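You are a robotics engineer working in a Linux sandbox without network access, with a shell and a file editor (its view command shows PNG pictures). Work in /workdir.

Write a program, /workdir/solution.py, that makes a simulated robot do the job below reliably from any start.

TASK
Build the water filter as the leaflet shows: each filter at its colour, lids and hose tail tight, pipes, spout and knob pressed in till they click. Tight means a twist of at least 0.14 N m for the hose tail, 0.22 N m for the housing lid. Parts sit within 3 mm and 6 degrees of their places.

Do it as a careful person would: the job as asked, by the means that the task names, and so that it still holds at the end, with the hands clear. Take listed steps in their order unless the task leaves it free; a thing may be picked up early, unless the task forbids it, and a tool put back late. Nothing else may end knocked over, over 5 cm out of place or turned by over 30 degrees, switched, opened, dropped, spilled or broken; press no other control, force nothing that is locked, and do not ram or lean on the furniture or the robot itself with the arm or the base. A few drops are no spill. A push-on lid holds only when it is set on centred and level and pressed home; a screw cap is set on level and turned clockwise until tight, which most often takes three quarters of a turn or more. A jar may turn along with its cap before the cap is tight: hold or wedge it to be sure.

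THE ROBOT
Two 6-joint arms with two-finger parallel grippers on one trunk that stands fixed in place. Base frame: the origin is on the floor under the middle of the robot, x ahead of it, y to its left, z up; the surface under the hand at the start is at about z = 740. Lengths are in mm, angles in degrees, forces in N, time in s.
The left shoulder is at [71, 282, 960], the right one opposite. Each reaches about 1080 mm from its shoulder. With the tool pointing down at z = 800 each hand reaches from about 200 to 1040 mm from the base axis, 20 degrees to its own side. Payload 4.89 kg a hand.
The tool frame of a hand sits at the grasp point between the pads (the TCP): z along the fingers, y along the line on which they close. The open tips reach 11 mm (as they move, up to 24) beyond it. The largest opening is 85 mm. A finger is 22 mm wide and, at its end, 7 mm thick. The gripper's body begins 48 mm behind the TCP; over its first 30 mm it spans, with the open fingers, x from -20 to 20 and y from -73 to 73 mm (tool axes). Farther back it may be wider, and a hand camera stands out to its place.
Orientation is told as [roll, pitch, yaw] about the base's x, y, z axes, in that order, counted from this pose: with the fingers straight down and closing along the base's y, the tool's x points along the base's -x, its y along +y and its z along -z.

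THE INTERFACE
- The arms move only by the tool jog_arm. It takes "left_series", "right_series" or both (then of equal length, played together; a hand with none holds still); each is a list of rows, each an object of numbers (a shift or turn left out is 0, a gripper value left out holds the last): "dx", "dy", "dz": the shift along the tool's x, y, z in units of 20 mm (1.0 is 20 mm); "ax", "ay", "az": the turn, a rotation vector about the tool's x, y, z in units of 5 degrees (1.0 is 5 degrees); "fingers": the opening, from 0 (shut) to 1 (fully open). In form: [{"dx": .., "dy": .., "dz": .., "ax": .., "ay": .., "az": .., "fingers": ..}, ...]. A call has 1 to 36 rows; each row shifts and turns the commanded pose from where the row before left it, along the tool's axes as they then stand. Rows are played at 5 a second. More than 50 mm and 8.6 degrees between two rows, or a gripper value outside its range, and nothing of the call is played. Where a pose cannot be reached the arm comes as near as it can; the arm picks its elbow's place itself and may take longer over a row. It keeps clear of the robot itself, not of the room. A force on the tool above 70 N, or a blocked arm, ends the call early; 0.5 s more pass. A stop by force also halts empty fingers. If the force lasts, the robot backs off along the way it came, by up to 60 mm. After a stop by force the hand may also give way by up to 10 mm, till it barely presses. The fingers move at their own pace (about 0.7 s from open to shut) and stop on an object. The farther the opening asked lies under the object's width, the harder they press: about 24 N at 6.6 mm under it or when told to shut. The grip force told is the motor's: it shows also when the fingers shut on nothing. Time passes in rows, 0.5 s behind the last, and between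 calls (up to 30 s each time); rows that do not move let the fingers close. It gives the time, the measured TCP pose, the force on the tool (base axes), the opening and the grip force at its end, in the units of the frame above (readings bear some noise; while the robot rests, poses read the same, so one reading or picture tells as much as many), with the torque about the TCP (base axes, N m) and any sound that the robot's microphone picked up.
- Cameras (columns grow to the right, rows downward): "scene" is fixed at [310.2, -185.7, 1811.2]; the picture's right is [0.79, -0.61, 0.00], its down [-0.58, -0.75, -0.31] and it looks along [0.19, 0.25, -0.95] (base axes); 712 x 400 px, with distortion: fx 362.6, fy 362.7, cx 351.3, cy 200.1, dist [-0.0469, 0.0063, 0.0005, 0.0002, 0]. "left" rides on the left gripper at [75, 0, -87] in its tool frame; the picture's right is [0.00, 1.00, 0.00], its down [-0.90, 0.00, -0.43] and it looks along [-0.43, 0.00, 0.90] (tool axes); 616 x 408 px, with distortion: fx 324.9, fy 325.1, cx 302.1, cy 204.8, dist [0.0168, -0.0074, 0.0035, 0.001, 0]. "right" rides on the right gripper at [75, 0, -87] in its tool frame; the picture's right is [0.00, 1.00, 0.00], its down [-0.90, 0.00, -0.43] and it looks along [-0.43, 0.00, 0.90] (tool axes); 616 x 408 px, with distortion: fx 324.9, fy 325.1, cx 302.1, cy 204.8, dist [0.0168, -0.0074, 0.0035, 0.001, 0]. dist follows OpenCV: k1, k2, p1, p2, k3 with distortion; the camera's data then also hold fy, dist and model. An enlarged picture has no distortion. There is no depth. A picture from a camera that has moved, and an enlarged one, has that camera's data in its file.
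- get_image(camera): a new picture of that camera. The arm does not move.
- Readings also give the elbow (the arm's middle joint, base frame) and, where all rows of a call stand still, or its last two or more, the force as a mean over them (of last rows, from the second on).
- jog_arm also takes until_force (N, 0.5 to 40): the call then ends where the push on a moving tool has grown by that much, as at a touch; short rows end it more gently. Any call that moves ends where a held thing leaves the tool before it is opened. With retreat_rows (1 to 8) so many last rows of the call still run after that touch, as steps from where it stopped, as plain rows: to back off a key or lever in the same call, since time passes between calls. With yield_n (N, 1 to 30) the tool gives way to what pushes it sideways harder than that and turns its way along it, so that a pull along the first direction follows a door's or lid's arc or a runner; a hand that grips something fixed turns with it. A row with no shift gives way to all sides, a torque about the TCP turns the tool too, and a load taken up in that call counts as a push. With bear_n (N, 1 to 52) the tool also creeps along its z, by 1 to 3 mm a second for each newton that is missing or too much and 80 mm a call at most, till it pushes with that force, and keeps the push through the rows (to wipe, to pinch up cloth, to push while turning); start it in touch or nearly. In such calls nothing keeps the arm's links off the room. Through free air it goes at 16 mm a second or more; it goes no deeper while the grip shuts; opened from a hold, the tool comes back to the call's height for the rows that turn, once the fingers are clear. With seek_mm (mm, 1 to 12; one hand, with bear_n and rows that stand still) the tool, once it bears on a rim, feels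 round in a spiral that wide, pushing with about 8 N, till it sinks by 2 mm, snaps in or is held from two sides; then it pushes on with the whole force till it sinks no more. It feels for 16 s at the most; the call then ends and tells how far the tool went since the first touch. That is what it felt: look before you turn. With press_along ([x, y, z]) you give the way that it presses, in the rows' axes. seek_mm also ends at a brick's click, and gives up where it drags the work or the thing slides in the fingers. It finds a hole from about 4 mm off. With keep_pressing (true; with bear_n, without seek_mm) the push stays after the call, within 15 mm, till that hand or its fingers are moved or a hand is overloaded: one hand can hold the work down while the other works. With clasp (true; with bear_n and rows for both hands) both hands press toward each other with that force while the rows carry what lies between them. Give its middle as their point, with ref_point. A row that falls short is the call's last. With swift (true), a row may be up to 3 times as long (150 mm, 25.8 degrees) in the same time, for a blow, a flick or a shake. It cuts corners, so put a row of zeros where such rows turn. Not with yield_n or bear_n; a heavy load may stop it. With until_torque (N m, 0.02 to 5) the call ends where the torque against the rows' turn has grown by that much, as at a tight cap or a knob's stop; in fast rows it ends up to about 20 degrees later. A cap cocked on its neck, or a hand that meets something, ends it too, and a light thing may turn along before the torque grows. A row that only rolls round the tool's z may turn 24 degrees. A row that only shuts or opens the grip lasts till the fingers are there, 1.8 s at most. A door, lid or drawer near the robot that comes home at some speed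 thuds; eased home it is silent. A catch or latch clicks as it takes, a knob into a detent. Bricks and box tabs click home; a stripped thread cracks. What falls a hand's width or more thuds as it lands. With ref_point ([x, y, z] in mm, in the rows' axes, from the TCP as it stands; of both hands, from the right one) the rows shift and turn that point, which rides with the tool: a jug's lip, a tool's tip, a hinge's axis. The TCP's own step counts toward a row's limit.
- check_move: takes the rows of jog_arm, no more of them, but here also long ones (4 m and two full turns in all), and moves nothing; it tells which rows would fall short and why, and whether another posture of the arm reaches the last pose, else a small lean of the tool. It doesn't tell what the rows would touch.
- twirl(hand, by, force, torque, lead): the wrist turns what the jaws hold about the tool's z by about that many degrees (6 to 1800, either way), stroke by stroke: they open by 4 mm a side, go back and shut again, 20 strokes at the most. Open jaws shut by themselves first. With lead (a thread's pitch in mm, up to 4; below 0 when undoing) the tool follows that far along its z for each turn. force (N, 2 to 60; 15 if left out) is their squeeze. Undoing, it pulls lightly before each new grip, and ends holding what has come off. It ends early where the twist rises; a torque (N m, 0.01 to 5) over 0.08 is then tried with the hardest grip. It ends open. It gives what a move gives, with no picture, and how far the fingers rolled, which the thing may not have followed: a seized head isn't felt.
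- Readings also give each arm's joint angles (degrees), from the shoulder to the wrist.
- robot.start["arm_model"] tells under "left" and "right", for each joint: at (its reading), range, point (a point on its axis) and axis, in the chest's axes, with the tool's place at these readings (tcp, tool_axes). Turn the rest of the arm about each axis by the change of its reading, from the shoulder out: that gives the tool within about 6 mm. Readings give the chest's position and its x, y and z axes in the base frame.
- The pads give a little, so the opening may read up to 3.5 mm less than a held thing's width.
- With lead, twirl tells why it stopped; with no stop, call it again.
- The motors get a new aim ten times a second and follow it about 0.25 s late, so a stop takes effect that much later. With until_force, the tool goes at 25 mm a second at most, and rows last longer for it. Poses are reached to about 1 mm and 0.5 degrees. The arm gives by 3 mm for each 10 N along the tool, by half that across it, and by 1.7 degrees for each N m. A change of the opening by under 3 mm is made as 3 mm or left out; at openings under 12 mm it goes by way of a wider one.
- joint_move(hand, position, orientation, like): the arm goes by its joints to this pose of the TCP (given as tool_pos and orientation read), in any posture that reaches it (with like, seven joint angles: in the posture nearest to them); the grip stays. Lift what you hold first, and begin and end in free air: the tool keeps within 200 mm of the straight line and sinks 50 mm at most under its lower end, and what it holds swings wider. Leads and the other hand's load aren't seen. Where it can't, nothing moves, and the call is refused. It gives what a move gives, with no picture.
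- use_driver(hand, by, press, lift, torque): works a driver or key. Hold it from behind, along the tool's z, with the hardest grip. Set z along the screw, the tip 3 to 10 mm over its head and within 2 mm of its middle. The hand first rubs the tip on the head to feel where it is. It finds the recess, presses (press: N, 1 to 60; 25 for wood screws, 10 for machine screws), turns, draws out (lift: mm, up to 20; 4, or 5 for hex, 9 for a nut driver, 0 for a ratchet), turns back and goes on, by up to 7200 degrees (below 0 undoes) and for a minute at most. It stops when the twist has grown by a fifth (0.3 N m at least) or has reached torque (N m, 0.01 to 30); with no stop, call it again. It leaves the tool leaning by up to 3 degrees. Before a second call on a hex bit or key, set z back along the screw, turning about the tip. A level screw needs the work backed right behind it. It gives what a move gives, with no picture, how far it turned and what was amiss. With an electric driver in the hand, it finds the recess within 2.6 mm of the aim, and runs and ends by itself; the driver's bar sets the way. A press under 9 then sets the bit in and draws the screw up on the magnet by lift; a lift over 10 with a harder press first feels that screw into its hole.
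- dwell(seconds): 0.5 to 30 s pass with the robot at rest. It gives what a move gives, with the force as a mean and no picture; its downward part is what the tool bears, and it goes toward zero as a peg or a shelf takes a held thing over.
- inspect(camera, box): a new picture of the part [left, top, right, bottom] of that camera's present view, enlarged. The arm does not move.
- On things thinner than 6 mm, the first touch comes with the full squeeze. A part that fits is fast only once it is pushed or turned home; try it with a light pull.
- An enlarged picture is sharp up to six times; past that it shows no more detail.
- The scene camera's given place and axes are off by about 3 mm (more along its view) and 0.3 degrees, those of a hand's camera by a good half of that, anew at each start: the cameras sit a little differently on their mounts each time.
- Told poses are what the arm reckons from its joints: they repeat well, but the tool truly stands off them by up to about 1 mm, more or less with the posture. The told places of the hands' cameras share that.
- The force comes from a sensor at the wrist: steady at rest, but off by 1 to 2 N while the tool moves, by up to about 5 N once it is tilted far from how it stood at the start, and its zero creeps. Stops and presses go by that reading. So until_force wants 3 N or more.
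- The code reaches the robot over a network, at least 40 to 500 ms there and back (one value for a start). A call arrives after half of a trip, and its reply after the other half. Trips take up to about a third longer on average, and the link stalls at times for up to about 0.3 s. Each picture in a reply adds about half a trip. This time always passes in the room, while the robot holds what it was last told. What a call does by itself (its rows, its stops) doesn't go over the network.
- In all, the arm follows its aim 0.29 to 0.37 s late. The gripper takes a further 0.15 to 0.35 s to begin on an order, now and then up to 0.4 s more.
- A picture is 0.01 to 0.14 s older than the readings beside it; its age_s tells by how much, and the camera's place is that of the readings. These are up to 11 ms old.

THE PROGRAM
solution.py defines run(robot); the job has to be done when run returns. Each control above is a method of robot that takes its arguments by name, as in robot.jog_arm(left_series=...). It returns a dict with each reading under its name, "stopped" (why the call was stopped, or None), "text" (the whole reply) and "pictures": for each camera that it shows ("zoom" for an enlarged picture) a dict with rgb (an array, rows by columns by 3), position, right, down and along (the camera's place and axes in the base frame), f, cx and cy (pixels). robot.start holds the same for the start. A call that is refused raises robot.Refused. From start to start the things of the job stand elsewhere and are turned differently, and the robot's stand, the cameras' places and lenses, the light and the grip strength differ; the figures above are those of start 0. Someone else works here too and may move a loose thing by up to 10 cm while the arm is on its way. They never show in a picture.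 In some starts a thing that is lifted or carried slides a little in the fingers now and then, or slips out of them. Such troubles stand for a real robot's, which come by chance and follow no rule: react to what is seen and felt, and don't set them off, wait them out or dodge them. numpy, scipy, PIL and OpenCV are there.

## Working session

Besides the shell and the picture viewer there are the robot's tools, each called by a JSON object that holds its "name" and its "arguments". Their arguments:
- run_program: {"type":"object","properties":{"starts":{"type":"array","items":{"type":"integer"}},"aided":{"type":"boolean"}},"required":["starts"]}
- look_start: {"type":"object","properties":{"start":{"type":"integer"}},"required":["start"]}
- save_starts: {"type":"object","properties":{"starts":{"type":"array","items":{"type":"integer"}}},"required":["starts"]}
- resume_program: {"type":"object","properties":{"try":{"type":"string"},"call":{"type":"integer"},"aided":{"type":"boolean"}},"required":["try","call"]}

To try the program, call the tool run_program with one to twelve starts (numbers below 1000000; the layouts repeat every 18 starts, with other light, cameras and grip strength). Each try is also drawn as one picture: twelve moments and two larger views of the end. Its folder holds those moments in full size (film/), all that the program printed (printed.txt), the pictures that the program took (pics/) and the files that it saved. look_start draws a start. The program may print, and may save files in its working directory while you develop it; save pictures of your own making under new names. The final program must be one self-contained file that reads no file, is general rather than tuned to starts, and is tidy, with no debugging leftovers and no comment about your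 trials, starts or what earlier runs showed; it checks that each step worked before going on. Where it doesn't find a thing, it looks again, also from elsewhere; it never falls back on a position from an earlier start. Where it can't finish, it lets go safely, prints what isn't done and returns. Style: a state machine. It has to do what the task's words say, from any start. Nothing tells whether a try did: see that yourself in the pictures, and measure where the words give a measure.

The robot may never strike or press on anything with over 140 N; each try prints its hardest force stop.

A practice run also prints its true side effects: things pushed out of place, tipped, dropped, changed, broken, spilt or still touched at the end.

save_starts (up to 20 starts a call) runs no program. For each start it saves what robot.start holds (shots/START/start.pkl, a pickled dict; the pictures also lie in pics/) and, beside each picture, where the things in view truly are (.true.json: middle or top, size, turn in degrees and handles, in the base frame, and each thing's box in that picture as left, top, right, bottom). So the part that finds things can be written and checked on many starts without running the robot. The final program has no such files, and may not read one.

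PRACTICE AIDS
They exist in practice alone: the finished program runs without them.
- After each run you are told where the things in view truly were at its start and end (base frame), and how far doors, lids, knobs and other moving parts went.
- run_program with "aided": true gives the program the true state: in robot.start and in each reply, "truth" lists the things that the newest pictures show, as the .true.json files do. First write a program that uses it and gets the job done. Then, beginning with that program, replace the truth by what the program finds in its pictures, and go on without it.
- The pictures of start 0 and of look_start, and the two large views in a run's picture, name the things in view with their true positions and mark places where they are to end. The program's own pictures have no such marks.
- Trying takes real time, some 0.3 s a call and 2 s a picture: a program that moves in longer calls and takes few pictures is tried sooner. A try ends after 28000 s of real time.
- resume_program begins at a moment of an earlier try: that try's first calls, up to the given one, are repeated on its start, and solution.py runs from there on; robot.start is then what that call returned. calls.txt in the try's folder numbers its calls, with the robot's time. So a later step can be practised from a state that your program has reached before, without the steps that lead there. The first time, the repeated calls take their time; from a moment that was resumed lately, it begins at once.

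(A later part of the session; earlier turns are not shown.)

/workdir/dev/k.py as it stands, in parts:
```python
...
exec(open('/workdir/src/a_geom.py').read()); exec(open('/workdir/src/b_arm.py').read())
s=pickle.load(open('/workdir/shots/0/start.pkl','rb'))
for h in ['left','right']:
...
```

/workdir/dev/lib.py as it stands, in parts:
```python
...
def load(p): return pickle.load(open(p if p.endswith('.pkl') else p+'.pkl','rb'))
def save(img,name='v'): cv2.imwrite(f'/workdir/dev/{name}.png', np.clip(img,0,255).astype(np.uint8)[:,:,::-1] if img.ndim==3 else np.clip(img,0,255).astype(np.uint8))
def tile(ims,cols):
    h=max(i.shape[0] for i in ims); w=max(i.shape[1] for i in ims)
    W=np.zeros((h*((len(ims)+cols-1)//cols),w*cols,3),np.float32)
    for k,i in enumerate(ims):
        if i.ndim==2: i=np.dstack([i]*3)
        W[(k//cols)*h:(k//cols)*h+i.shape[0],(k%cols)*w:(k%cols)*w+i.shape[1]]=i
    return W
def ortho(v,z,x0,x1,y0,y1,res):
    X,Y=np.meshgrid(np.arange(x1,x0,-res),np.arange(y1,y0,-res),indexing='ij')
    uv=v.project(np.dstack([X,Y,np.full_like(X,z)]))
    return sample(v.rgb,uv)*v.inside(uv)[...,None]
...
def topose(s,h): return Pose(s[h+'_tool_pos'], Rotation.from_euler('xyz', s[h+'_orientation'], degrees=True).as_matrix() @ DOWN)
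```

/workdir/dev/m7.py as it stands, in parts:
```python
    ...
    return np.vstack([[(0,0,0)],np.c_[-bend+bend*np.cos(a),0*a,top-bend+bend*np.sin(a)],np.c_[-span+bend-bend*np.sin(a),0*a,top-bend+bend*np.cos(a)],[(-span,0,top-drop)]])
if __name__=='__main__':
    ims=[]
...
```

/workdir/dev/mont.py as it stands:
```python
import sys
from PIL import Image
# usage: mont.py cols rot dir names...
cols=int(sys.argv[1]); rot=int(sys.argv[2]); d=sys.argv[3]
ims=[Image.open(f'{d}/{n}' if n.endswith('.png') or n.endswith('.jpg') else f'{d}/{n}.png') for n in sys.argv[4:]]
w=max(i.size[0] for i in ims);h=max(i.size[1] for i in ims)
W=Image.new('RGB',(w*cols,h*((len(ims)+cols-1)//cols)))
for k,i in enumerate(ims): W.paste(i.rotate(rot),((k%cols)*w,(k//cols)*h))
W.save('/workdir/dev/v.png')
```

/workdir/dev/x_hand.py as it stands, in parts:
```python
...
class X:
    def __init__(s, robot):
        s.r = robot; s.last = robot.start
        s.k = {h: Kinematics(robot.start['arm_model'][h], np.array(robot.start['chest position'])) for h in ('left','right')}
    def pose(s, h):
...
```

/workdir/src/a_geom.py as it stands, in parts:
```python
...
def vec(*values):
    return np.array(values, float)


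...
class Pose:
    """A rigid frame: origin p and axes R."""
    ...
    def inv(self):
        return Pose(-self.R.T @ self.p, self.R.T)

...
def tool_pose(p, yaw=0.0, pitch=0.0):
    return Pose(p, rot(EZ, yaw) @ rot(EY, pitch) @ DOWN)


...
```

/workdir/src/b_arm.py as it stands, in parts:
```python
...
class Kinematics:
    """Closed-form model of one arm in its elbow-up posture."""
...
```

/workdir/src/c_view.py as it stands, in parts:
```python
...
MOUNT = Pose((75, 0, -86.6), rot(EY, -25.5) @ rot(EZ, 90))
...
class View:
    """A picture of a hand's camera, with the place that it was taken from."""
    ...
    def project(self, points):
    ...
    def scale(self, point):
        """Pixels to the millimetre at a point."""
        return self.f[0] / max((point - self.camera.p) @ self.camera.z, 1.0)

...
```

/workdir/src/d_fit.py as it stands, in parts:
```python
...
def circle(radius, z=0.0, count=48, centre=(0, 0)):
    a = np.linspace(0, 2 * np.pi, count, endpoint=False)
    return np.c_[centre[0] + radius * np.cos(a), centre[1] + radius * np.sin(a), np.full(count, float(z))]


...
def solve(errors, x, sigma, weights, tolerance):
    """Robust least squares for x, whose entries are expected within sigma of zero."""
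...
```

```bash
cd /workdir; for s in 0 18 36; do grep -E '^(l |r |housing|filter|seal|lid|pipe)' runs/010_start$s/printed.txt | sed -e "s/{'stopped in.*//" | cut -c1-200; echo; done; python3 dev/mont.py 3 180 runs/010_start18 s1 s2 s3 s4 s5 s6
```

```text
housing
l 12.5 [661.5, 352.3, 840.3] [0.1, -0.3, 41.0] F [0.1, 0.0, 0.3] M [-0.01, 0.0, 0.03] op 55.6 24.1   
l 25.2 [630.2, 104.8, 850.4] [0.0, -0.2, 0.1] F [1.6, -0.2, 0.9] M [0.03, -0.07, 0.01] op 55.6 23.5 stopped in row 14 (left hand): TOUCH 
filter
l 43.6 [598.4, 255.2, 859.5] [0.2, 0.0, 60.0] F [0.0, 0.4, 0.3] M [-0.03, 0.0, 0.02] op 40.5 24.0   
l 58.1 [630.8, 105.4, 887.5] [-0.1, 0.1, -0.3] F [-0.2, -0.2, 1.3] M [0.01, -0.06, 0.03] op 40.5 23.8 stopped in row 23 (left hand): TOUCH 
seal
l 66.6 [481.6, 159.2, 949.6] [0.3, -0.2, -0.1] F [-0.1, -0.5, 0.2] M [0.09, -0.02, 0.01] op 13.6 0.0   
l 71.9 [482.0, 159.2, 783.2] [-0.1, 0.0, -0.1] F [0.2, -0.1, 0.8] M [0.01, 0.0, 0.02] op 13.6 0.0 stopped in row 8 (left hand): TOUCH 
l 74.4 [482.0, 159.2, 783.2] [-0.1, 0.0, 0.4] F [-0.2, -0.1, 0.7] M [0.01, -0.03, 0.02] op 5.2 21.9   
l 79.1 [481.1, 159.6, 949.9] [-0.1, 0.1, -0.1] F [-0.2, 0.1, -0.1] M [-0.02, -0.01, 0.0] op 5.2 21.3   
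l 84.1 [631.3, 79.8, 899.9] [-0.1, 0.0, -0.1] F [0.2, -0.1, -0.1] M [0.02, 0.01, 0.03] op 5.2 21.5   
l 86.6 [630.8, 79.7, 900.1] [-0.1, 0.0, -0.1] F [-0.3, -0.3, 0.0] M [0.04, -0.06, 0.02] op 12.7 0.0   
lid
r 110.5 [561.5, -230.7, 777.0] [0.0, 0.0, 59.9] F [-0.2, -0.2, 0.9] M [0.04, -0.03, 0.0] op 57.3 23.9   
r 122.4 [630.0, 104.8, 894.0] [0.6, 0.1, 60.0] F [-0.7, 0.0, 1.4] M [0.03, -0.04, 0.01] op 57.3 23.5 stopped in row 9 (right hand): TOUCH 
r 124.2 [630.1, 104.8, 893.9] [0.3, 0.2, 60.0] F [-2.1, 0.0, 7.4] M [0.06, 0.16, -0.02] op 57.3 24.2   
r 125.9 [630.2, 104.8, 893.9] [0.3, 0.2, 60.0] F [-1.7, 0.3, 7.2] M [0.03, 0.16, -0.01] op 57.3 23.9   
r 130.7 [630.6, 104.7, 885.6] [-0.2, 0.3, -60.1] F [-1.0, -0.5, 7.2] M [0.03, 0.0, 0.05] op 57.3 23.0   
r 132.4 [630.6, 104.7, 885.6] [-0.1, 0.4, -60.2] F [-0.5, -0.4, 7.1] M [0.03, 0.07, 0.02] op 57.3 23.2   
r 162.7 [631.3, 105.4, 884.7] [0.0, 0.7, -59.6] F [-0.5, -0.6, 0.8] M [0.1, -0.09, -0.02] op 71.3 0.0  {'fingers rolled': 360.0, 'strokes': 3} 
r 202.6 [631.0, 104.6, 882.8] [0.7, 0.1, 1.8] F [-0.4, -0.3, 0.8] M [0.05, -0.05, 0.0] op 71.3 0.0 the twist at the wrist rose to the torque asked for {'fingers rolled': 307.0, 'strokes': 4} 
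r 216.9 [631.4, 104.9, 883.3] [0.5, 0.1, -6.2] F [-0.3, -0.1, 1.0] M [0.0, -0.03, -0.02] op 72.4 0.0 the twist at the wrist rose to the torque asked for {'fingers rolled': 1.0, 'strokes': 2} 
r 231.2 [631.5, 104.9, 883.5] [0.4, 0.0, -11.9] F [0.1, -0.1, 0.5] M [0.01, 0.0, -0.02] op 71.5 0.0 the twist at the wrist rose to the torque asked for {'fingers rolled': 1.0, 'strokes': 2} 
pipe
r 253.5 [659.4, -220.9, 923.7] [-0.2, -1.2, -0.3] F [0.4, -0.5, 1.3] M [0.09, 0.06, 0.01] op 8.0 23.7   

housing
l 11.8 [662.5, 352.1, 840.8] [0.1, -0.1, 40.5] F [-0.4, 0.3, 0.5] M [-0.03, -0.04, 0.0] op 55.5 38.6   
l 23.4 [630.9, 105.1, 850.9] [0.0, 0.0, 0.0] F [0.8, 0.3, 0.9] M [-0.03, 0.06, 0.0] op 55.5 38.7 stopped in row 14 (left hand): TOUCH 
filter
l 39.1 [597.6, 255.4, 859.4] [0.2, 0.1, 59.9] F [-0.1, 0.5, 0.2] M [-0.06, -0.01, 0.0] op 40.4 39.0   
l 52.6 [630.6, 104.2, 887.3] [0.0, 0.0, 0.0] F [0.4, -0.2, 1.9] M [0.03, 0.03, 0.02] op 40.4 38.6 stopped in row 22 (left hand): TOUCH 
seal
l 59.8 [481.0, 159.1, 950.3] [0.0, 0.0, 0.0] F [0.6, 0.1, 0.9] M [-0.01, 0.08, 0.01] op 14.4 0.0   
l 64.7 [481.6, 159.5, 782.6] [0.0, 0.0, 0.0] F [0.4, -0.3, 0.8] M [0.06, 0.07, 0.0] op 14.4 0.0 stopped in row 8 (left hand): TOUCH 
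l 67.0 [481.6, 159.5, 782.6] [0.0, 0.0, 0.0] F [0.4, -0.4, 0.6] M [0.06, 0.07, 0.0] op 5.2 36.4   
l 71.2 [480.5, 159.6, 949.9] [0.0, 0.0, 0.0] F [0.3, -0.1, -0.5] M [0.03, 0.05, -0.02] op 5.2 36.5   
l 75.6 [630.8, 79.9, 899.1] [0.0, 0.0, 0.0] F [-0.2, 0.2, 0.6] M [-0.01, -0.01, 0.0] op 5.2 36.4   
l 77.8 [630.8, 79.8, 899.1] [0.0, 0.0, 0.0] F [-0.4, 0.7, 0.7] M [-0.08, -0.06, 0.0] op 12.8 0.0   
lid
r 99.8 [561.2, -230.5, 776.5] [0.1, 0.0, 60.2] F [-0.4, -0.1, -0.2] M [0.01, -0.07, 0.0] op 57.6 39.2   
r 111.5 [631.2, 104.4, 885.9] [0.0, -0.1, 60.2] F [-0.5, -0.2, 0.3] M [0.01, -0.02, 0.0] op 57.6 38.5 stopped in row 14 (right hand): TOUCH 
r 113.2 [631.3, 104.5, 885.9] [0.0, -0.1, 60.2] F [-1.7, -0.9, 9.7] M [-0.1, 0.08, -0.02] op 57.6 38.8   
r 114.8 [631.3, 104.5, 885.8] [0.0, -0.2, 60.2] F [-1.5, -0.9, 9.4] M [-0.04, 0.09, -0.03] op 57.6 38.9   
r 118.1 [630.8, 104.7, 884.9] [0.3, -0.1, -59.8] F [0.3, 0.3, 7.2] M [-0.02, 0.0, 0.02] op 57.6 38.1   
r 119.7 [630.8, 104.7, 884.9] [0.3, -0.1, -59.8] F [0.6, 0.5, 7.1] M [-0.04, 0.04, 0.01] op 57.6 38.8   
r 148.6 [631.2, 104.8, 884.1] [0.4, 0.3, -59.6] F [-0.5, -0.1, -0.6] M [0.02, -0.08, -0.01] op 71.2 0.1  {'fingers rolled': 360.0, 'strokes': 3} 
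r 184.8 [630.6, 104.5, 882.8] [0.3, -0.7, 41.6] F [0.1, 0.4, -0.2] M [-0.04, 0.0, 0.0] op 71.2 0.1 the twist at the wrist rose to the torque asked for {'fingers rolled': 241.0, 'strokes': 4} 
r 198.8 [630.8, 104.8, 883.2] [0.1, -0.8, 37.4] F [-0.1, 0.0, -0.1] M [0.0, -0.02, -0.01] op 71.2 0.1 the twist at the wrist rose to the torque asked for {'fingers rolled': 1.0, 'strokes': 2} 
r 213.0 [631.1, 104.9, 883.5] [0.1, -0.8, 32.5] F [0.1, -0.3, -0.1] M [0.04, 0.01, -0.01] op 72.0 0.0 the twist at the wrist rose to the torque asked for {'fingers rolled': 1.0, 'strokes': 2} 
pipe
r 234.0 [659.0, -220.3, 923.7] [-0.3, -1.1, -0.4] F [0.2, 0.0, 0.1] M [0.01, 0.02, -0.01] op 8.0 38.9   

housing
l 10.0 [661.5, 352.2, 840.1] [-0.3, -0.1, 40.8] F [-0.5, -0.5, 1.0] M [0.08, -0.07, 0.01] op 55.5 36.1   
l 19.6 [630.2, 105.0, 850.0] [0.0, -0.1, 0.0] F [-0.2, 0.3, 1.3] M [-0.07, -0.04, 0.02] op 55.5 37.0 stopped in row 14 (left hand): TOUCH 
filter
l 32.8 [598.5, 255.3, 860.0] [-0.2, 0.2, 60.1] F [-0.2, -0.7, 0.4] M [0.13, -0.01, 0.03] op 40.4 36.7   
l 44.3 [630.1, 104.9, 888.0] [0.1, 0.0, 0.0] F [0.2, -0.1, 1.5] M [-0.03, -0.04, 0.03] op 40.4 36.2 stopped in row 22 (left hand): TOUCH 
seal
l 50.3 [481.3, 159.3, 950.2] [-0.1, 0.3, 0.0] F [-0.7, -0.9, 0.4] M [0.13, -0.11, 0.0] op 13.6 0.0   
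l 54.1 [482.2, 158.7, 783.3] [0.0, -0.5, 0.0] F [-0.2, -1.3, 0.6] M [0.2, -0.08, 0.02] op 13.6 0.2 stopped in row 8 (left hand): TOUCH 
l 55.5 [482.1, 158.7, 783.3] [0.0, -0.5, 0.0] F [-0.3, -1.3, 0.3] M [0.18, -0.05, 0.03] op 5.2 34.4   
l 58.6 [481.7, 160.0, 950.3] [-0.1, 0.3, 0.0] F [0.3, -1.2, -0.3] M [0.19, 0.04, -0.01] op 4.8 34.0   
l 62.2 [630.7, 80.1, 898.7] [0.0, 0.1, 0.0] F [-0.3, -1.4, 1.1] M [0.21, -0.04, 0.02] op 4.8 34.2   
l 63.6 [630.7, 80.1, 898.7] [0.0, 0.1, 0.0] F [-0.5, -1.1, 0.9] M [0.16, -0.08, 0.01] op 12.8 0.0   
lid
r 80.9 [560.7, -230.9, 777.1] [-0.1, -0.1, 60.0] F [-0.2, 0.1, 0.4] M [0.02, -0.03, 0.01] op 57.6 36.6   
r 92.5 [630.7, 104.6, 886.7] [0.0, -0.1, 60.0] F [-0.2, 0.0, 0.6] M [-0.05, 0.0, -0.02] op 57.6 37.2 stopped in row 14 (right hand): TOUCH 
r 93.8 [630.8, 104.6, 886.6] [0.0, -0.1, 60.0] F [-1.3, -0.8, 7.8] M [-0.1, 0.05, -0.02] op 57.6 36.8   
r 95.1 [630.8, 104.6, 886.6] [0.0, -0.1, 60.0] F [-1.3, -0.8, 8.1] M [-0.09, 0.03, -0.03] op 57.6 36.7   
r 98.2 [630.4, 105.7, 885.6] [0.2, 0.1, -59.8] F [-0.4, 1.3, 8.0] M [0.02, 0.04, 0.04] op 57.6 36.7   
r 99.4 [630.4, 105.7, 885.6] [0.2, 0.0, -59.9] F [-0.3, 1.4, 7.3] M [0.01, 0.01, 0.03] op 57.6 37.2   
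r 128.8 [631.8, 105.4, 884.3] [-0.8, 0.2, -59.8] F [-0.3, 0.0, -0.2] M [0.01, -0.03, 0.01] op 71.2 0.0  {'fingers rolled': 360.0, 'strokes': 3} 
r 165.4 [633.0, 106.7, 883.7] [0.5, 0.8, 40.3] F [-0.1, 0.3, 0.0] M [-0.05, 0.0, 0.0] op 71.2 0.0 the twist at the wrist rose to the torque asked for {'fingers rolled': 242.0, 'strokes': 4} 
r 178.0 [632.8, 106.3, 884.1] [0.4, 0.7, 36.4] F [-0.5, 0.1, -0.1] M [-0.02, -0.05, -0.01] op 71.6 0.0 the twist at the wrist rose to the torque asked for {'fingers rolled': 1.0, 'strokes': 2} 
r 191.2 [633.1, 105.8, 884.3] [0.3, 0.5, 32.8] F [-0.5, 0.1, -0.1] M [-0.03, -0.06, 0.0] op 72.0 0.2 the twist at the wrist rose to the torque asked for {'fingers rolled': 1.0, 'strokes': 2} 
pipe
r 207.8 [658.4, -220.0, 923.9] [0.0, -1.0, -0.4] F [-0.4, 0.0, 0.3] M [-0.02, -0.07, -0.01] op 8.0 36.9   
```

View /workdir/dev/v.png

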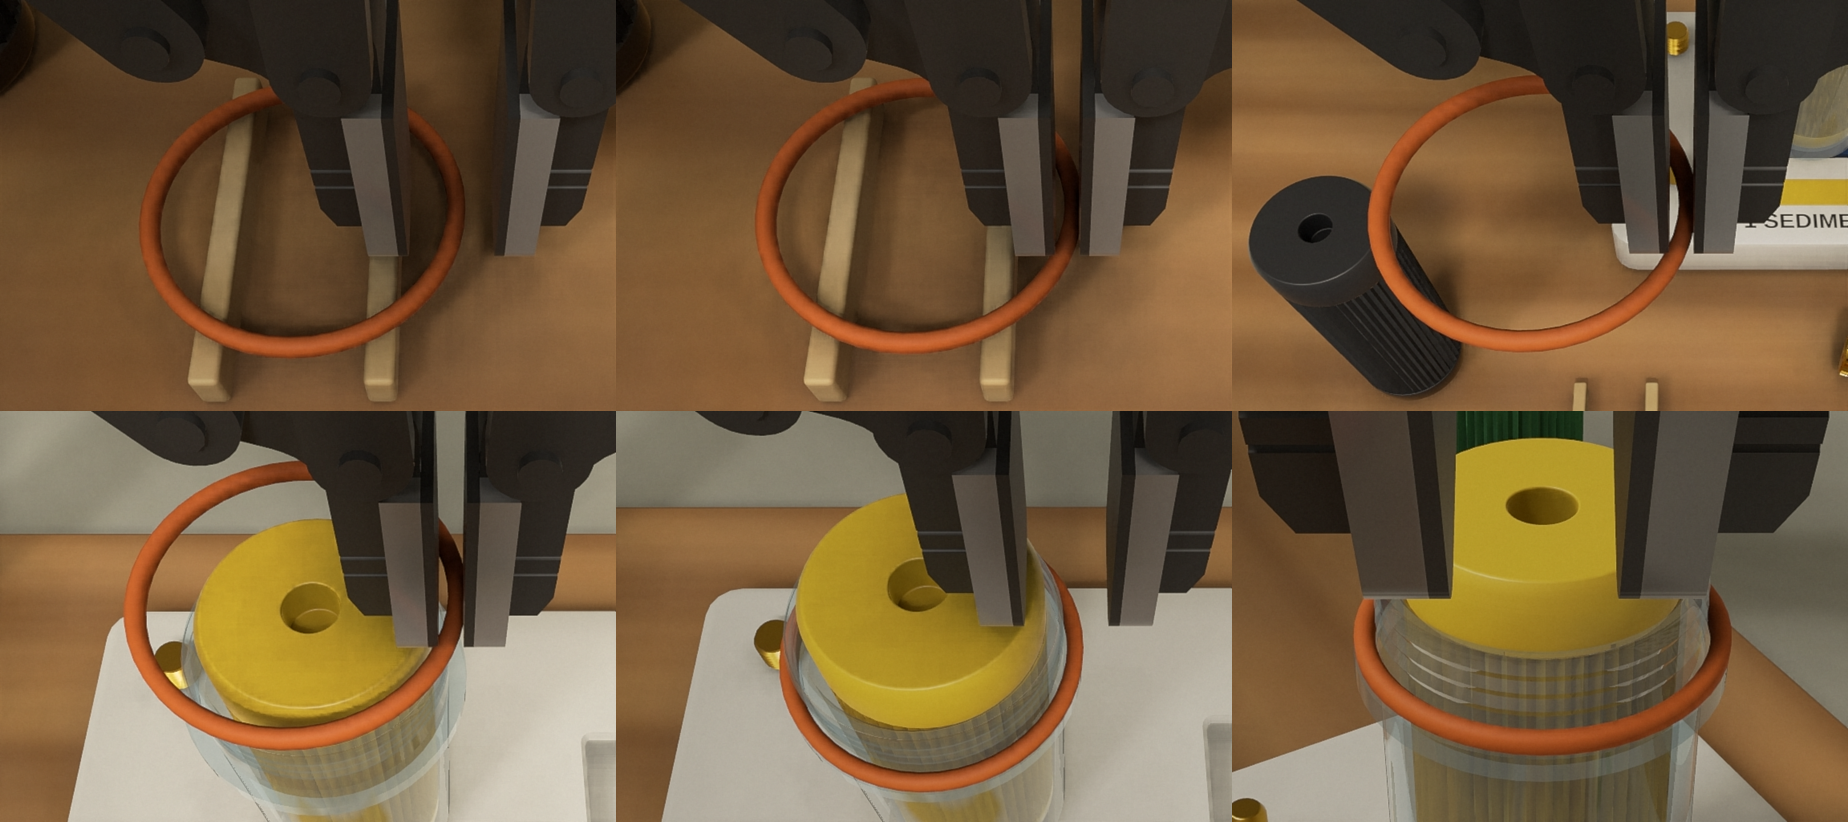

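```bash
cd /workdir; python3 dev/mont.py 3 180 runs/010_start0 s4 s6 l1 a2 p1 p2
```

```text
(no output)
```

View /workdir/dev/v.png

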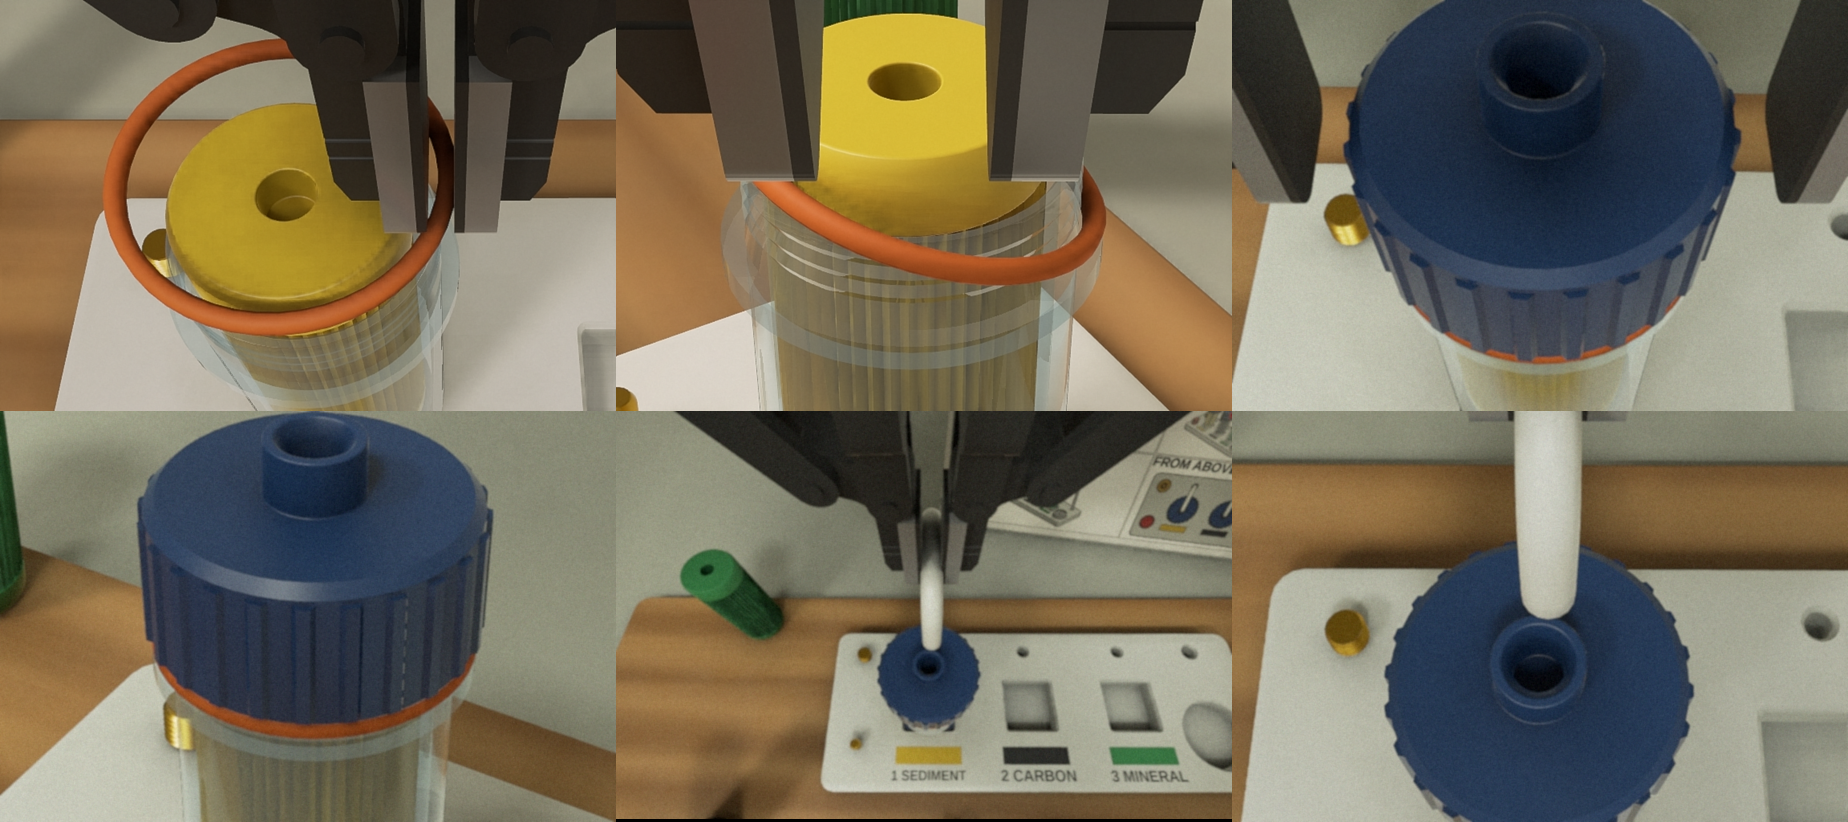

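```bash
cd /workdir; cat > dev/s1.py <<'E'
exec(open('/workdir/dev/lib.py').read())
for s in range(18):
    st=load(f'/workdir/shots/{s}/start')
    T={}
    for f in glob.glob(f'/workdir/shots/{s}/pics/*.true.json'):
        j=json.load(open(f))
        for t in (j if isinstance(j,list) else j.get('things',j)): T[(t['name'],tuple(np.round(t.get('middle',t.get('top')))))]=t
    if s==0: print(list(T.values())[0], st.keys())
    print(s, st['left_tool_pos'], st['right_tool_pos'], st['left_orientation'], np.round(st['chest position']), [k[1] for k in T if k[0]=='link pipe'][:1], sorted({k[0] for k in T}-{'link pipe','housing lid','housing seal','filter housing','drip cup','hose tail','flow knob','sediment filter','carbon filter','mineral filter'}))
E
python3 dev/s1.py 2>&1 | sed 's/np.float64//g' | cut -c1-700
```

```text
AttributeError: 'NoneType' object has no attribute 'rint'

The above exception was the direct cause of the following exception:

Traceback (most recent call last):
  File "/workdir/dev/s1.py", line 7, in <module>
    for t in (j if isinstance(j,list) else j.get('things',j)): T[(t['name'],tuple(np.round(t.get('middle',t.get('top')))))]=t
                                                                                  ~~~~~~~~^^^^^^^^^^^^^^^^^^^^^^^^^^^^^^
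TypeError: loop of ufunc does not support argument 0 of type NoneType which has no callable rint method
```

```bash
cd /workdir; head -c 700 shots/0/pics/000_scene.true.json; echo; ls shots/0/pics; cat > dev/s1.py <<'E'
exec(open('/workdir/dev/lib.py').read())
for s in range(18):
    st=load(f'/workdir/shots/{s}/start')
    T={}
    for f in glob.glob(f'/workdir/shots/{s}/pics/*.true.json'):
        j=json.load(open(f))
        for t in (j if isinstance(j,list) else j.get('things',j)):
            m=[v for k,v in t.items() if 'middle' in k or k.startswith('top')][0]
            T[(t['name'],tuple(int(v) for v in m))]=t
    print(s, st['left_tool_pos'], st['right_tool_pos'], st['left_orientation'], np.round(st['chest position']), [k[1] for k in T if k[0]=='link pipe'][:1], sorted({k[0] for k in T}-{'link pipe','housing lid','housing seal','filter housing','drip cup','hose tail','flow knob','sediment filter','carbon filter','mineral filter'}))
E
python3 dev/s1.py 2>&1 | cut -c1-300
```

```text
{"time_s": 0.0, "things": [{"name": "drip cup", "centre": [464.0, -80.0, 763.0], "size": [52.0, 52.0, 26.0], "yaw": 149.0, "tilt": 0, "foot_top_z": [750.0, 776.0], "box": [362, 245, 381, 265]}, {"name": "filter housing", "centre": [662.0, 352.0, 802.0], "size": [56.0, 56.0, 104.0], "yaw": -139.0, "tilt": 0, "foot_top_z": [750.0, 854.0], "box": [326, 95, 344, 124]}, {"name": "sediment filter", "centre": [598.0, 255.0, 798.0], "size": [41.0, 41.0, 96.0], "yaw": 144.0, "tilt": 0, "foot_top_z": [750.0, 846.0], "box": [330, 129, 344, 155]}, {"name": "housing seal", "centre": [481.0, 185.0, 761.0], "size": [56.0, 56.0, 4.0], "yaw": -90.0, "tilt": 0, "foot_top_z": [759.0, 762.0], "box": [313, 176, 
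000_left.json
000_left.png
000_left.true.json
000_right.json
000_right.png
000_right.true.json
000_scene.json
000_scene.png
000_scene.true.json
Traceback (most recent call last):
  File "/workdir/dev/s1.py", line 8, in <module>
    m=[v for k,v in t.items() if 'middle' in k or k.startswith('top')][0]
      ~~~~~~~~~~~~~~~~~~~~~~~~~~~~~~~~~~~~~~~~~~~~~~~~~~~~~~~~~~~~~~~~^^^
IndexError: list index out of range
```

```bash
cd /workdir; cat > dev/s1.py <<'E'
exec(open('/workdir/dev/lib.py').read())
S={}
for s in range(18):
    st=load(f'/workdir/shots/{s}/start')
    T={}
    for f in glob.glob(f'/workdir/shots/{s}/pics/*.true.json'):
        for t in json.load(open(f))['things']:
            T[(t['name'],tuple(int(v) for v in t['centre']))]=t
            if t['tilt']==0: S[t['name']]=t['size']
    c=[t for t in T.values() if t['name']=='housing seal']
    sp=[k[1] for k in T if k[0]=='housing seal']
    print(s, st['left_tool_pos'], st['right_tool_pos'], st['left_orientation'], np.round(st['chest position']), sp, sorted({k[0] for k in T}-{'link pipe','housing lid','housing seal','filter housing','drip cup','hose tail','flow knob','sediment filter','carbon filter','mineral filter'}))
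print(S)
E
python3 dev/s1.py 2>&1 | cut -c1-600
```

```text
0 [651.1, 330.8, 1098.6] [662.3, -356.6, 1039.8] [0.0, 0.0, 0.0] [  0.   0. 960.] [(481, 185, 761), (466, -168, 761), (466, -252, 761)] []
1 [554.4, 82.7, 1008.8] [645.4, -482.0, 1096.8] [0.0, 0.1, 0.0] [  0.   0. 960.] [(481, 85, 761), (466, -268, 761), (466, -352, 761)] []
2 [586.8, 224.7, 1012.6] [567.1, -176.3, 1068.5] [0.0, -0.1, 0.0] [  0.   0. 960.] [(681, 185, 761), (666, -168, 761), (666, -252, 761)] []
3 [547.6, 120.3, 1026.3] [517.1, -349.7, 1057.8] [-0.1, 0.0, 0.1] [ -0.   0. 960.] [(431, 85, 761), (416, -268, 761), (416, -352, 761)] []
4 [527.6, 189.6, 1053.4] [551.2, -258.3, 1094.6] [0.0, 0.0, 0.0] [  0.  -0. 960.] [(531, 185, 761), (516, -168, 761), (516, -252, 761)] []
5 [538.9, 152.4, 1090.8] [528.5, -270.2, 1038.9] [0.0, 0.0, 0.0] [  0.   0. 960.] [(431, 185, 761), (416, -168, 761), (416, -252, 761)] []
6 [523.4, 200.5, 1096.2] [627.4, -234.9, 1053.3] [0.0, 0.0, 0.0] [ -0.  -0. 960.] [(581, 185, 761), (566, -168, 761), (566, -252, 761)] []
7 [681.4, 259.4, 1004.9] [586.5, -334.5, 1043.6] [0.0, -0.2, 0.0] [  0.   0. 960.] [(481, 185, 761), (466, -168, 761), (466, -252, 761)] []
8 [617.3, 159.7, 1096.8] [685.0, -352.2, 1005.2] [0.0, 0.0, 0.1] [ -0.  -0. 960.] [(531, 135, 761), (516, -218, 761), (516, -302, 761)] []
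9 [657.1, 346.3, 1088.9] [650.8, -207.7, 1033.1] [0.0, 0.0, 0.0] [  0.   0. 960.] [(581, 185, 761), (566, -168, 761), (566, -252, 761)] []
10 [550.2, 109.0, 1074.8] [498.2, -340.8, 1052.8] [0.0, -0.1, 0.0] [ -0.  -0. 960.] [(481, 85, 761), (466, -268, 761), (466, -352, 761)] []
11 [556.5, 284.2, 1093.7] [581.8, -204.6, 1054.0] [0.0, -0.1, 0.0] [ -0.  -0. 960.] [(681, 185, 761), (666, -168, 761), (666, -252, 761)] []
12 [516.7, 216.1, 1086.9] [629.9, -217.2, 1023.7] [0.0, 0.1, 0.0] [ -0.  -0. 960.] [(581, 185, 761), (566, -168, 761), (566, -252, 761)] []
13 [544.4, 133.7, 1003.0] [688.0, -349.5, 1023.3] [0.0, 0.0, 0.0] [ -0.  -0. 960.] [(581, 85, 761), (566, -268, 761), (566, -352, 761)] []
14 [533.3, 171.7, 1048.3] [633.4, -392.9, 1046.9] [-0.1, 0.0, 0.1] [  0.  -0. 960.] [(581, 85, 761), (566, -268, 761), (566, -352, 761)] []
15 [547.3, 120.6, 1006.6] [508.2, -362.8, 1003.7] [0.0, 0.0, 0.1] [  0.  -0. 960.] [(581, 85, 761), (566, -268, 761), (566, -352, 761)] []
16 [545.0, 131.5, 1044.5] [676.3, -301.3, 1031.0] [0.1, 0.0, 0.0] [ -0.   0. 960.] [(481, 135, 761), (466, -218, 761), (466, -302, 761)] []
17 [531.1, 179.0, 1038.7] [583.3, -293.0, 1040.8] [0.0, 0.0, 0.0] [  0.   0. 960.] [(481, 135, 761), (466, -218, 761), (466, -302, 761)] []
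{'drip cup': [52.0, 52.0, 26.0], 'filter housing': [56.0, 56.0, 104.0], 'sediment filter': [41.0, 41.0, 96.0], 'housing seal': [56.0, 56.0, 4.0], 'carbon filter': [41.0, 41.0, 96.0], 'mineral filter': [41.0, 41.0, 96.0], 'flow knob': [30.0, 30.0, 20.0], 'housing lid': [58.0, 58.0, 36.0], 'hose tail': [26.0, 26.0, 35.0]}
```

```bash
cd /workdir; cat > dev/s2.py <<'E'
exec(open('/workdir/dev/lib.py').read())
BASES={s:vec(x+150,y-165,773) for s,(x,y) in enumerate([(481,185),(481,85),(681,185),(431,85),(531,185),(431,185),(581,185),(481,185),(531,135),(581,185),(481,85),(681,185),(581,185),(581,85),(581,85),(581,85),(481,135),(481,135)])}
def sceneview(s):
    p=load(f'/workdir/shots/{s}/start')['pictures']['scene']
    ax=np.column_stack([p[k] for k in ('right','down','along')])
    return View(p,Pose(p['position'],Rotation.from_matrix(ax).as_matrix())*MOUNT.inv())
if __name__=='__main__':
    ims=[]
    for s in map(int,sys.argv[1:]):
        v=sceneview(s); b=BASES[s]
        im=ortho(v,745,b[0]-400,b[0]+600,b[1]-800,b[1]+800,2.5)*1.2
        for k in range(0,401,40): im[min(k,399),::4]=(0,255,255)
        for k in range(0,641,40): im[::4,min(k,639)]=(0,255,255)
        im=np.ascontiguousarray(im); cv2.putText(im,f'{s} {b[:2]}',(5,20),0,.6,(255,255,0),2); cv2.circle(im,(320,240),3,(255,0,0),-1)
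        ims.append(im)
    save(tile(ims,3))
    st=load('/workdir/shots/0/start')
    K={h:Kinematics(st['arm_model'][h],vec(0,0,960)) for h in ('left','right')}
    for b in sorted({tuple(b) for b in BASES.values()}):
        row=[]
        for n,p in dict(p1=(0,85,115),p2=(0,0,115),p3=(0,-85,115),tail=(42,142,25),cup=(-24,-150,25),h1=(47,85,190),rack=(54,-300,300),hi3=(0,-85,250),hi1=(0,85,250)).items():
            r=n+':'
            for h in K:
                o='-'
                for pitch in (0,-10,-20,-30):
                    if K[h].solve(tool_pose(vec(*b)+p,0,pitch)): o=str(-pitch//10); break
                r+=o
            row.append(r)
        print([int(x) for x in b[:2]],*row)
E
python3 dev/s2.py 0 1 2 3 8 9 11 13 16
```

```text
[581, -80] p1:00 p2:00 p3:00 tail:00 cup:00 h1:00 rack:-0 hi3:00 hi1:00
[581, 20] p1:00 p2:00 p3:00 tail:00 cup:00 h1:00 rack:30 hi3:00 hi1:00
[631, -80] p1:00 p2:00 p3:00 tail:00 cup:00 h1:00 rack:-0 hi3:00 hi1:00
[631, -30] p1:00 p2:00 p3:00 tail:00 cup:00 h1:00 rack:-0 hi3:00 hi1:00
[631, 20] p1:00 p2:00 p3:00 tail:00 cup:00 h1:00 rack:-0 hi3:00 hi1:00
[681, -30] p1:00 p2:00 p3:00 tail:00 cup:00 h1:00 rack:-0 hi3:00 hi1:00
[681, 20] p1:00 p2:00 p3:00 tail:00 cup:00 h1:00 rack:-0 hi3:00 hi1:00
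[731, -80] p1:00 p2:00 p3:00 tail:00 cup:10 h1:00 rack:-0 hi3:10 hi1:00
[731, 20] p1:00 p2:00 p3:00 tail:01 cup:00 h1:01 rack:-0 hi3:00 hi1:00
[831, 20] p1:01 p2:00 p3:10 tail:03 cup:10 h1:03 rack:-0 hi3:20 hi1:02
```

View /workdir/dev/v.png

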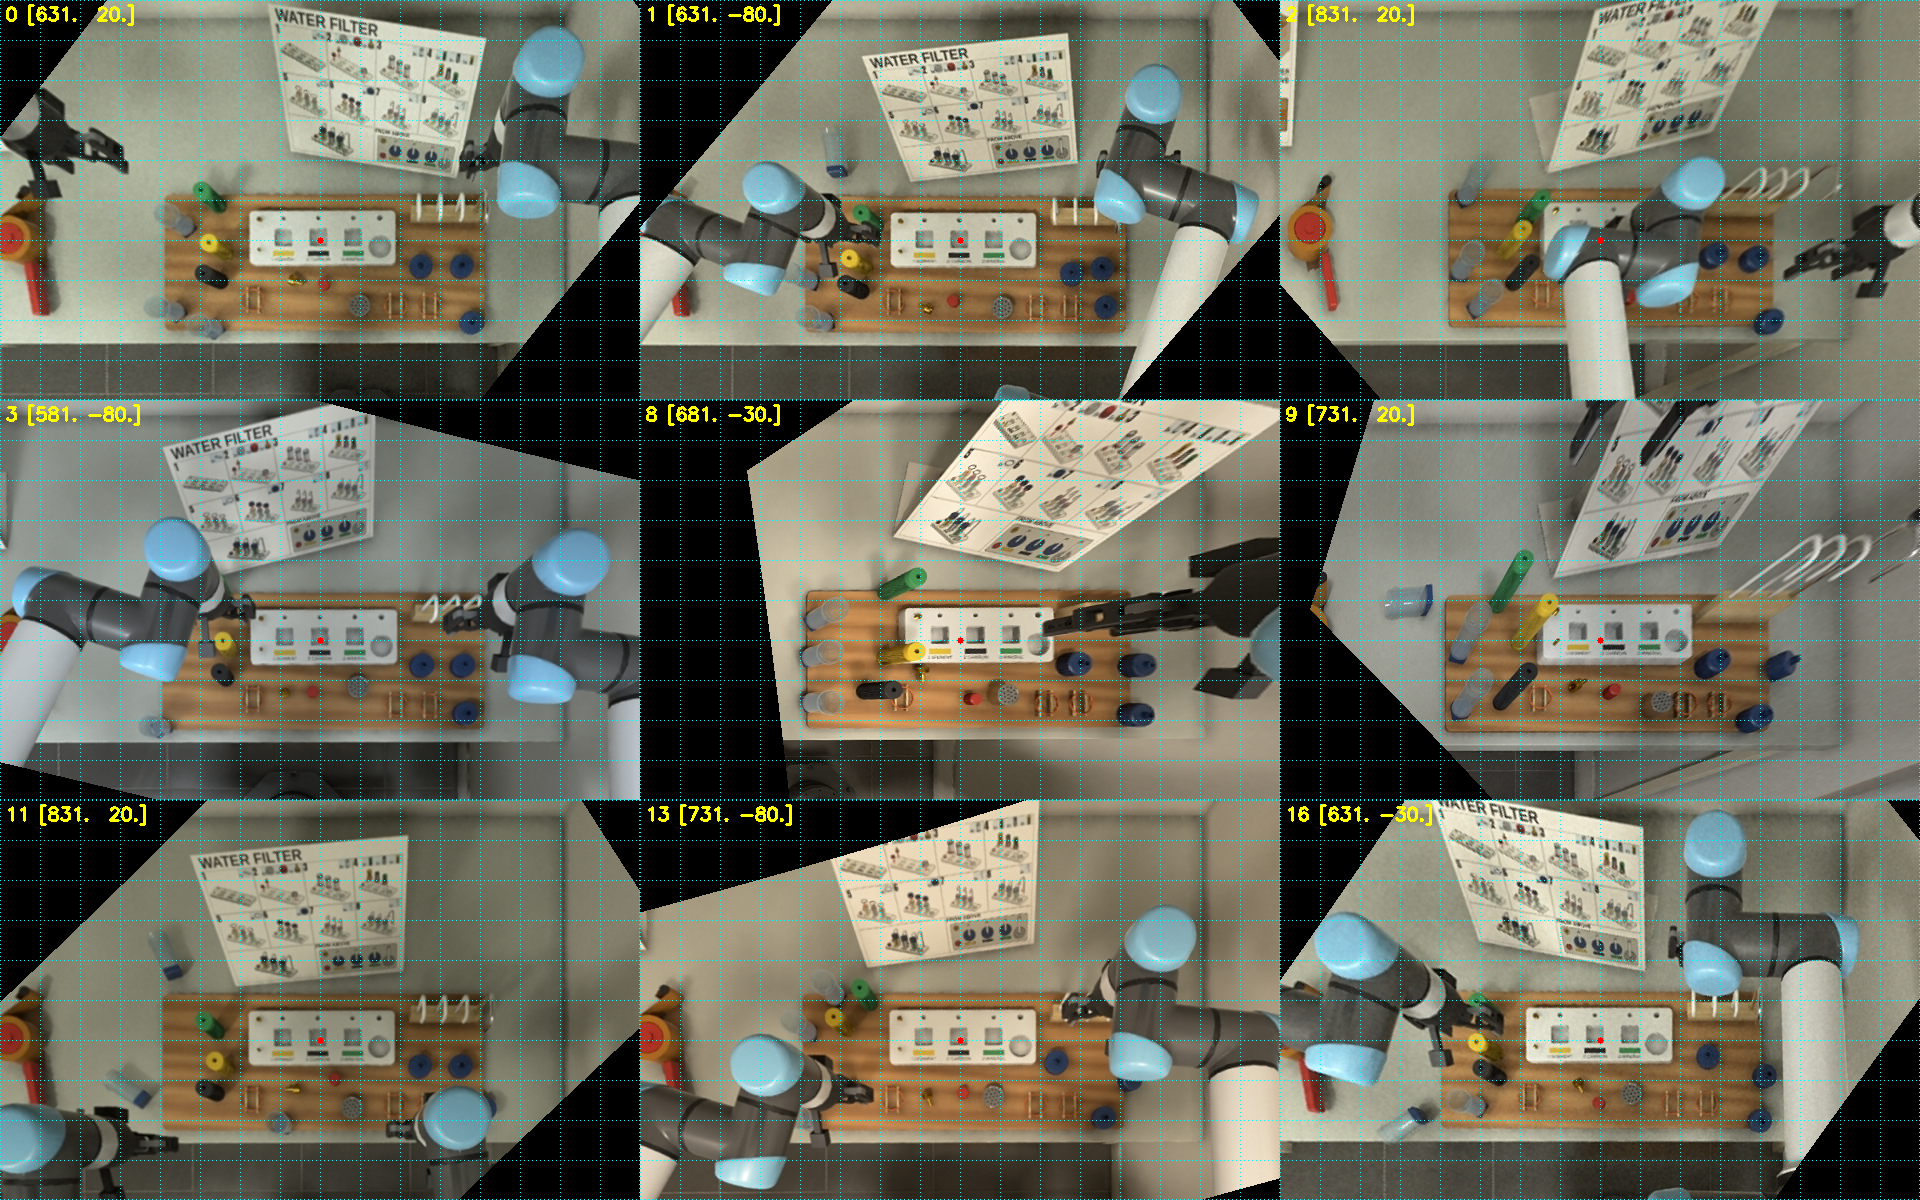

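```bash
cd /workdir; cat > dev/s3.py <<'E'
exec(open('/workdir/dev/s2.py').read().split('if __name')[0])
st=load('/workdir/shots/0/start')
K={h:Kinematics(st['arm_model'][h],vec(0,0,960)) for h in ('left','right')}
for h in K: print(h,vars(K[h]))
print(st['arm_model']['right'])
P=topose({'r_tool_pos':[562,-366,985],'r_orientation':[3.3,-29.3,40.9]},'r')
print((K['right'].solve(P)[1]-BASES[0]*(1,1,0)).round())
for s in range(18):
    st=load(f'/workdir/shots/{s}/start'); j=K['right'].solve(topose(st,'right'))[1]-BASES[s]*(1,1,0)
    L=[]
    for f in glob.glob(f'/workdir/shots/{s}/pics/*.true.json'):
        for t in json.load(open(f))['things']:
            if t['name']=='housing lid': L.append(tuple(int(v) for v in vec(*t['centre'])-BASES[s]*(1,1,0))+(t['tilt'],))
    L=sorted(set(L),key=lambda p:p[1])
    print(s,j[1].round(),L, K['right'].solve(tool_pose(vec(*L[0][:3])+BASES[s]*(1,1,0)))[1][1].round()-BASES[s]*(1,1,0))
v=sceneview(0); im=cv2.resize(v.rgb,None,fx=2,fy=2)*1.2
j=K['right'].solve(topose(load('/workdir/shots/0/start'),'right'))[1]
for p in j:
    u=(v.project(p)+.5)*2; cv2.circle(im,tuple(int(a) for a in u),int(60*2*v.scale(p)),(255,0,0),1); cv2.circle(im,tuple(int(a) for a in u),2,(255,0,0),-1)
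j=K['left'].solve(topose(load('/workdir/shots/0/start'),'left'))[1]
for p in j:
    u=(v.project(p)+.5)*2; cv2.circle(im,tuple(int(a) for a in u),int(60*2*v.scale(p)),(255,0,0),1); cv2.circle(im,tuple(int(a) for a in u),2,(255,0,0),-1)
save(im)
E
python3 dev/s3.py
```

```text
left {'origin': array([ 60., 420., 960.]), 'upper': np.float64(424.9634721139755), 'fore': np.float64(391.93503270228393), 'link': np.float64(100.08134901545807), 'offset': np.float64(-133.99930999999998), 'length': np.float64(242.06549)}
right {'origin': array([  60., -420.,  960.]), 'upper': np.float64(424.93601248546037), 'fore': np.float64(392.0608745672423), 'link': np.float64(99.92268709975897), 'offset': np.float64(133.95276000000004), 'length': np.float64(242.03224000000014)}
{'at': [-6.72, 14.88, 0.0, 88.25, 103.08, 90.2, -6.73], 'range': [[-170.0, 170.0], [-95.0, 112.0], [0.0, 0.0], [2.0, 164.0], [-66.0, 273.0], [-170.0, 170.0], [-175.0, 175.0]], 'point': [[60.0, -420.0, 0.0], [76.2, -283.0, 0.0], [76.2, -283.0, 0.0], [169.2, -425.8, 410.7], [548.4, -470.5, 321.7], [563.2, -344.4, 321.7], [662.4, -356.4, 221.6]], 'axis': [[0.0, 0.0, 1.0], [0.117, 0.9931, 0.0], [0.0, 0.0, 0.0], [0.117, 0.9931, 0.0], [-0.117, -0.9931, 0.0], [-0.9931, 0.117, 0.0007], [-0.0011, -0.0033, -1.0]], 'slides': [False, False, False, False, False, False, False], 'tcp': [662.3, -356.9, 79.6], 'tool_axes': [[-1.0, -0.0002, 0.0011], [-0.0002, 1.0, -0.0033], [-0.0011, -0.0033, -1.0]]}
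[[-599. -428. 1384.]
 [-292. -559. 1177.]
 [-240. -435. 1177.]
 [-149. -474. 1196.]]
0 [ -83. -497. 1282.] [(-70, -350, 768, 0), (-70, -250, 768, 0)] [-181. -475. 1010.]
1 [-124. -496. 1339.] [(-70, -350, 768, 0), (-83, -275, 768, 0)] [-204. -450. 1010.]
2 [-334. -348. 1311.] [(-70, -350, 768, 0), (-61, -252, 768, 0)] [-178. -477. 1010.]
3 [-182. -388. 1300.] [(-70, -350, 768, 0), (-70, -250, 768, 0)] [-207. -445. 1010.]
4 [-222. -418. 1337.] [(-70, -350, 768, 0), (-70, -250, 768, 0)] [-180. -475. 1010.]
5 [-147. -427. 1281.] [(-70, -350, 768, 0), (-82, -263, 768, 0)] [-183. -473. 1010.]
6 [-191. -397. 1295.] [(-70, -350, 768, 0), (-55, -258, 768, 0)] [-180. -476. 1010.]
7 [-157. -479. 1286.] [(-70, -350, 768, 0), (-81, -256, 768, 0)] [-181. -475. 1010.]
8 [-110. -444. 1247.] [(-74, -404, 768, 0), (-70, -250, 768, 0)] [-206. -506. 1010.]
9 [-162. -373. 1275.] [(-74, -421, 765, 17), (-70, -250, 768, 0)] [-198. -533. 1007.]
10 [-249. -381. 1295.] [(-70, -350, 768, 0), (-69, -265, 768, 0)] [-204. -450. 1010.]
11 [-327. -372. 1296.] [(-70, -350, 768, 0), (-70, -250, 768, 0)] [-178. -477. 1010.]
12 [-184. -382. 1266.] [(-70, -350, 768, 0), (-70, -250, 768, 0)] [-180. -476. 1010.]
13 [-156. -392. 1265.] [(-103, -422, 765, 16), (-62, -239, 768, 0)] [-245. -509. 1007.]
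14 [-221. -426. 1289.] [(-70, -350, 768, 0), (-70, -250, 768, 0)] [-199. -456. 1010.]
15 [-344. -397. 1246.] [(-70, -350, 768, 0), (-68, -260, 768, 0)] [-199. -456. 1010.]
16 [ -58. -403. 1273.] [(-99, -416, 767, 20), (-52, -275, 768, 0)] [-238. -509. 1009.]
17 [-149. -396. 1283.] [(-70, -350, 768, 0), (-70, -250, 768, 0)] [-193. -463. 1010.]
```

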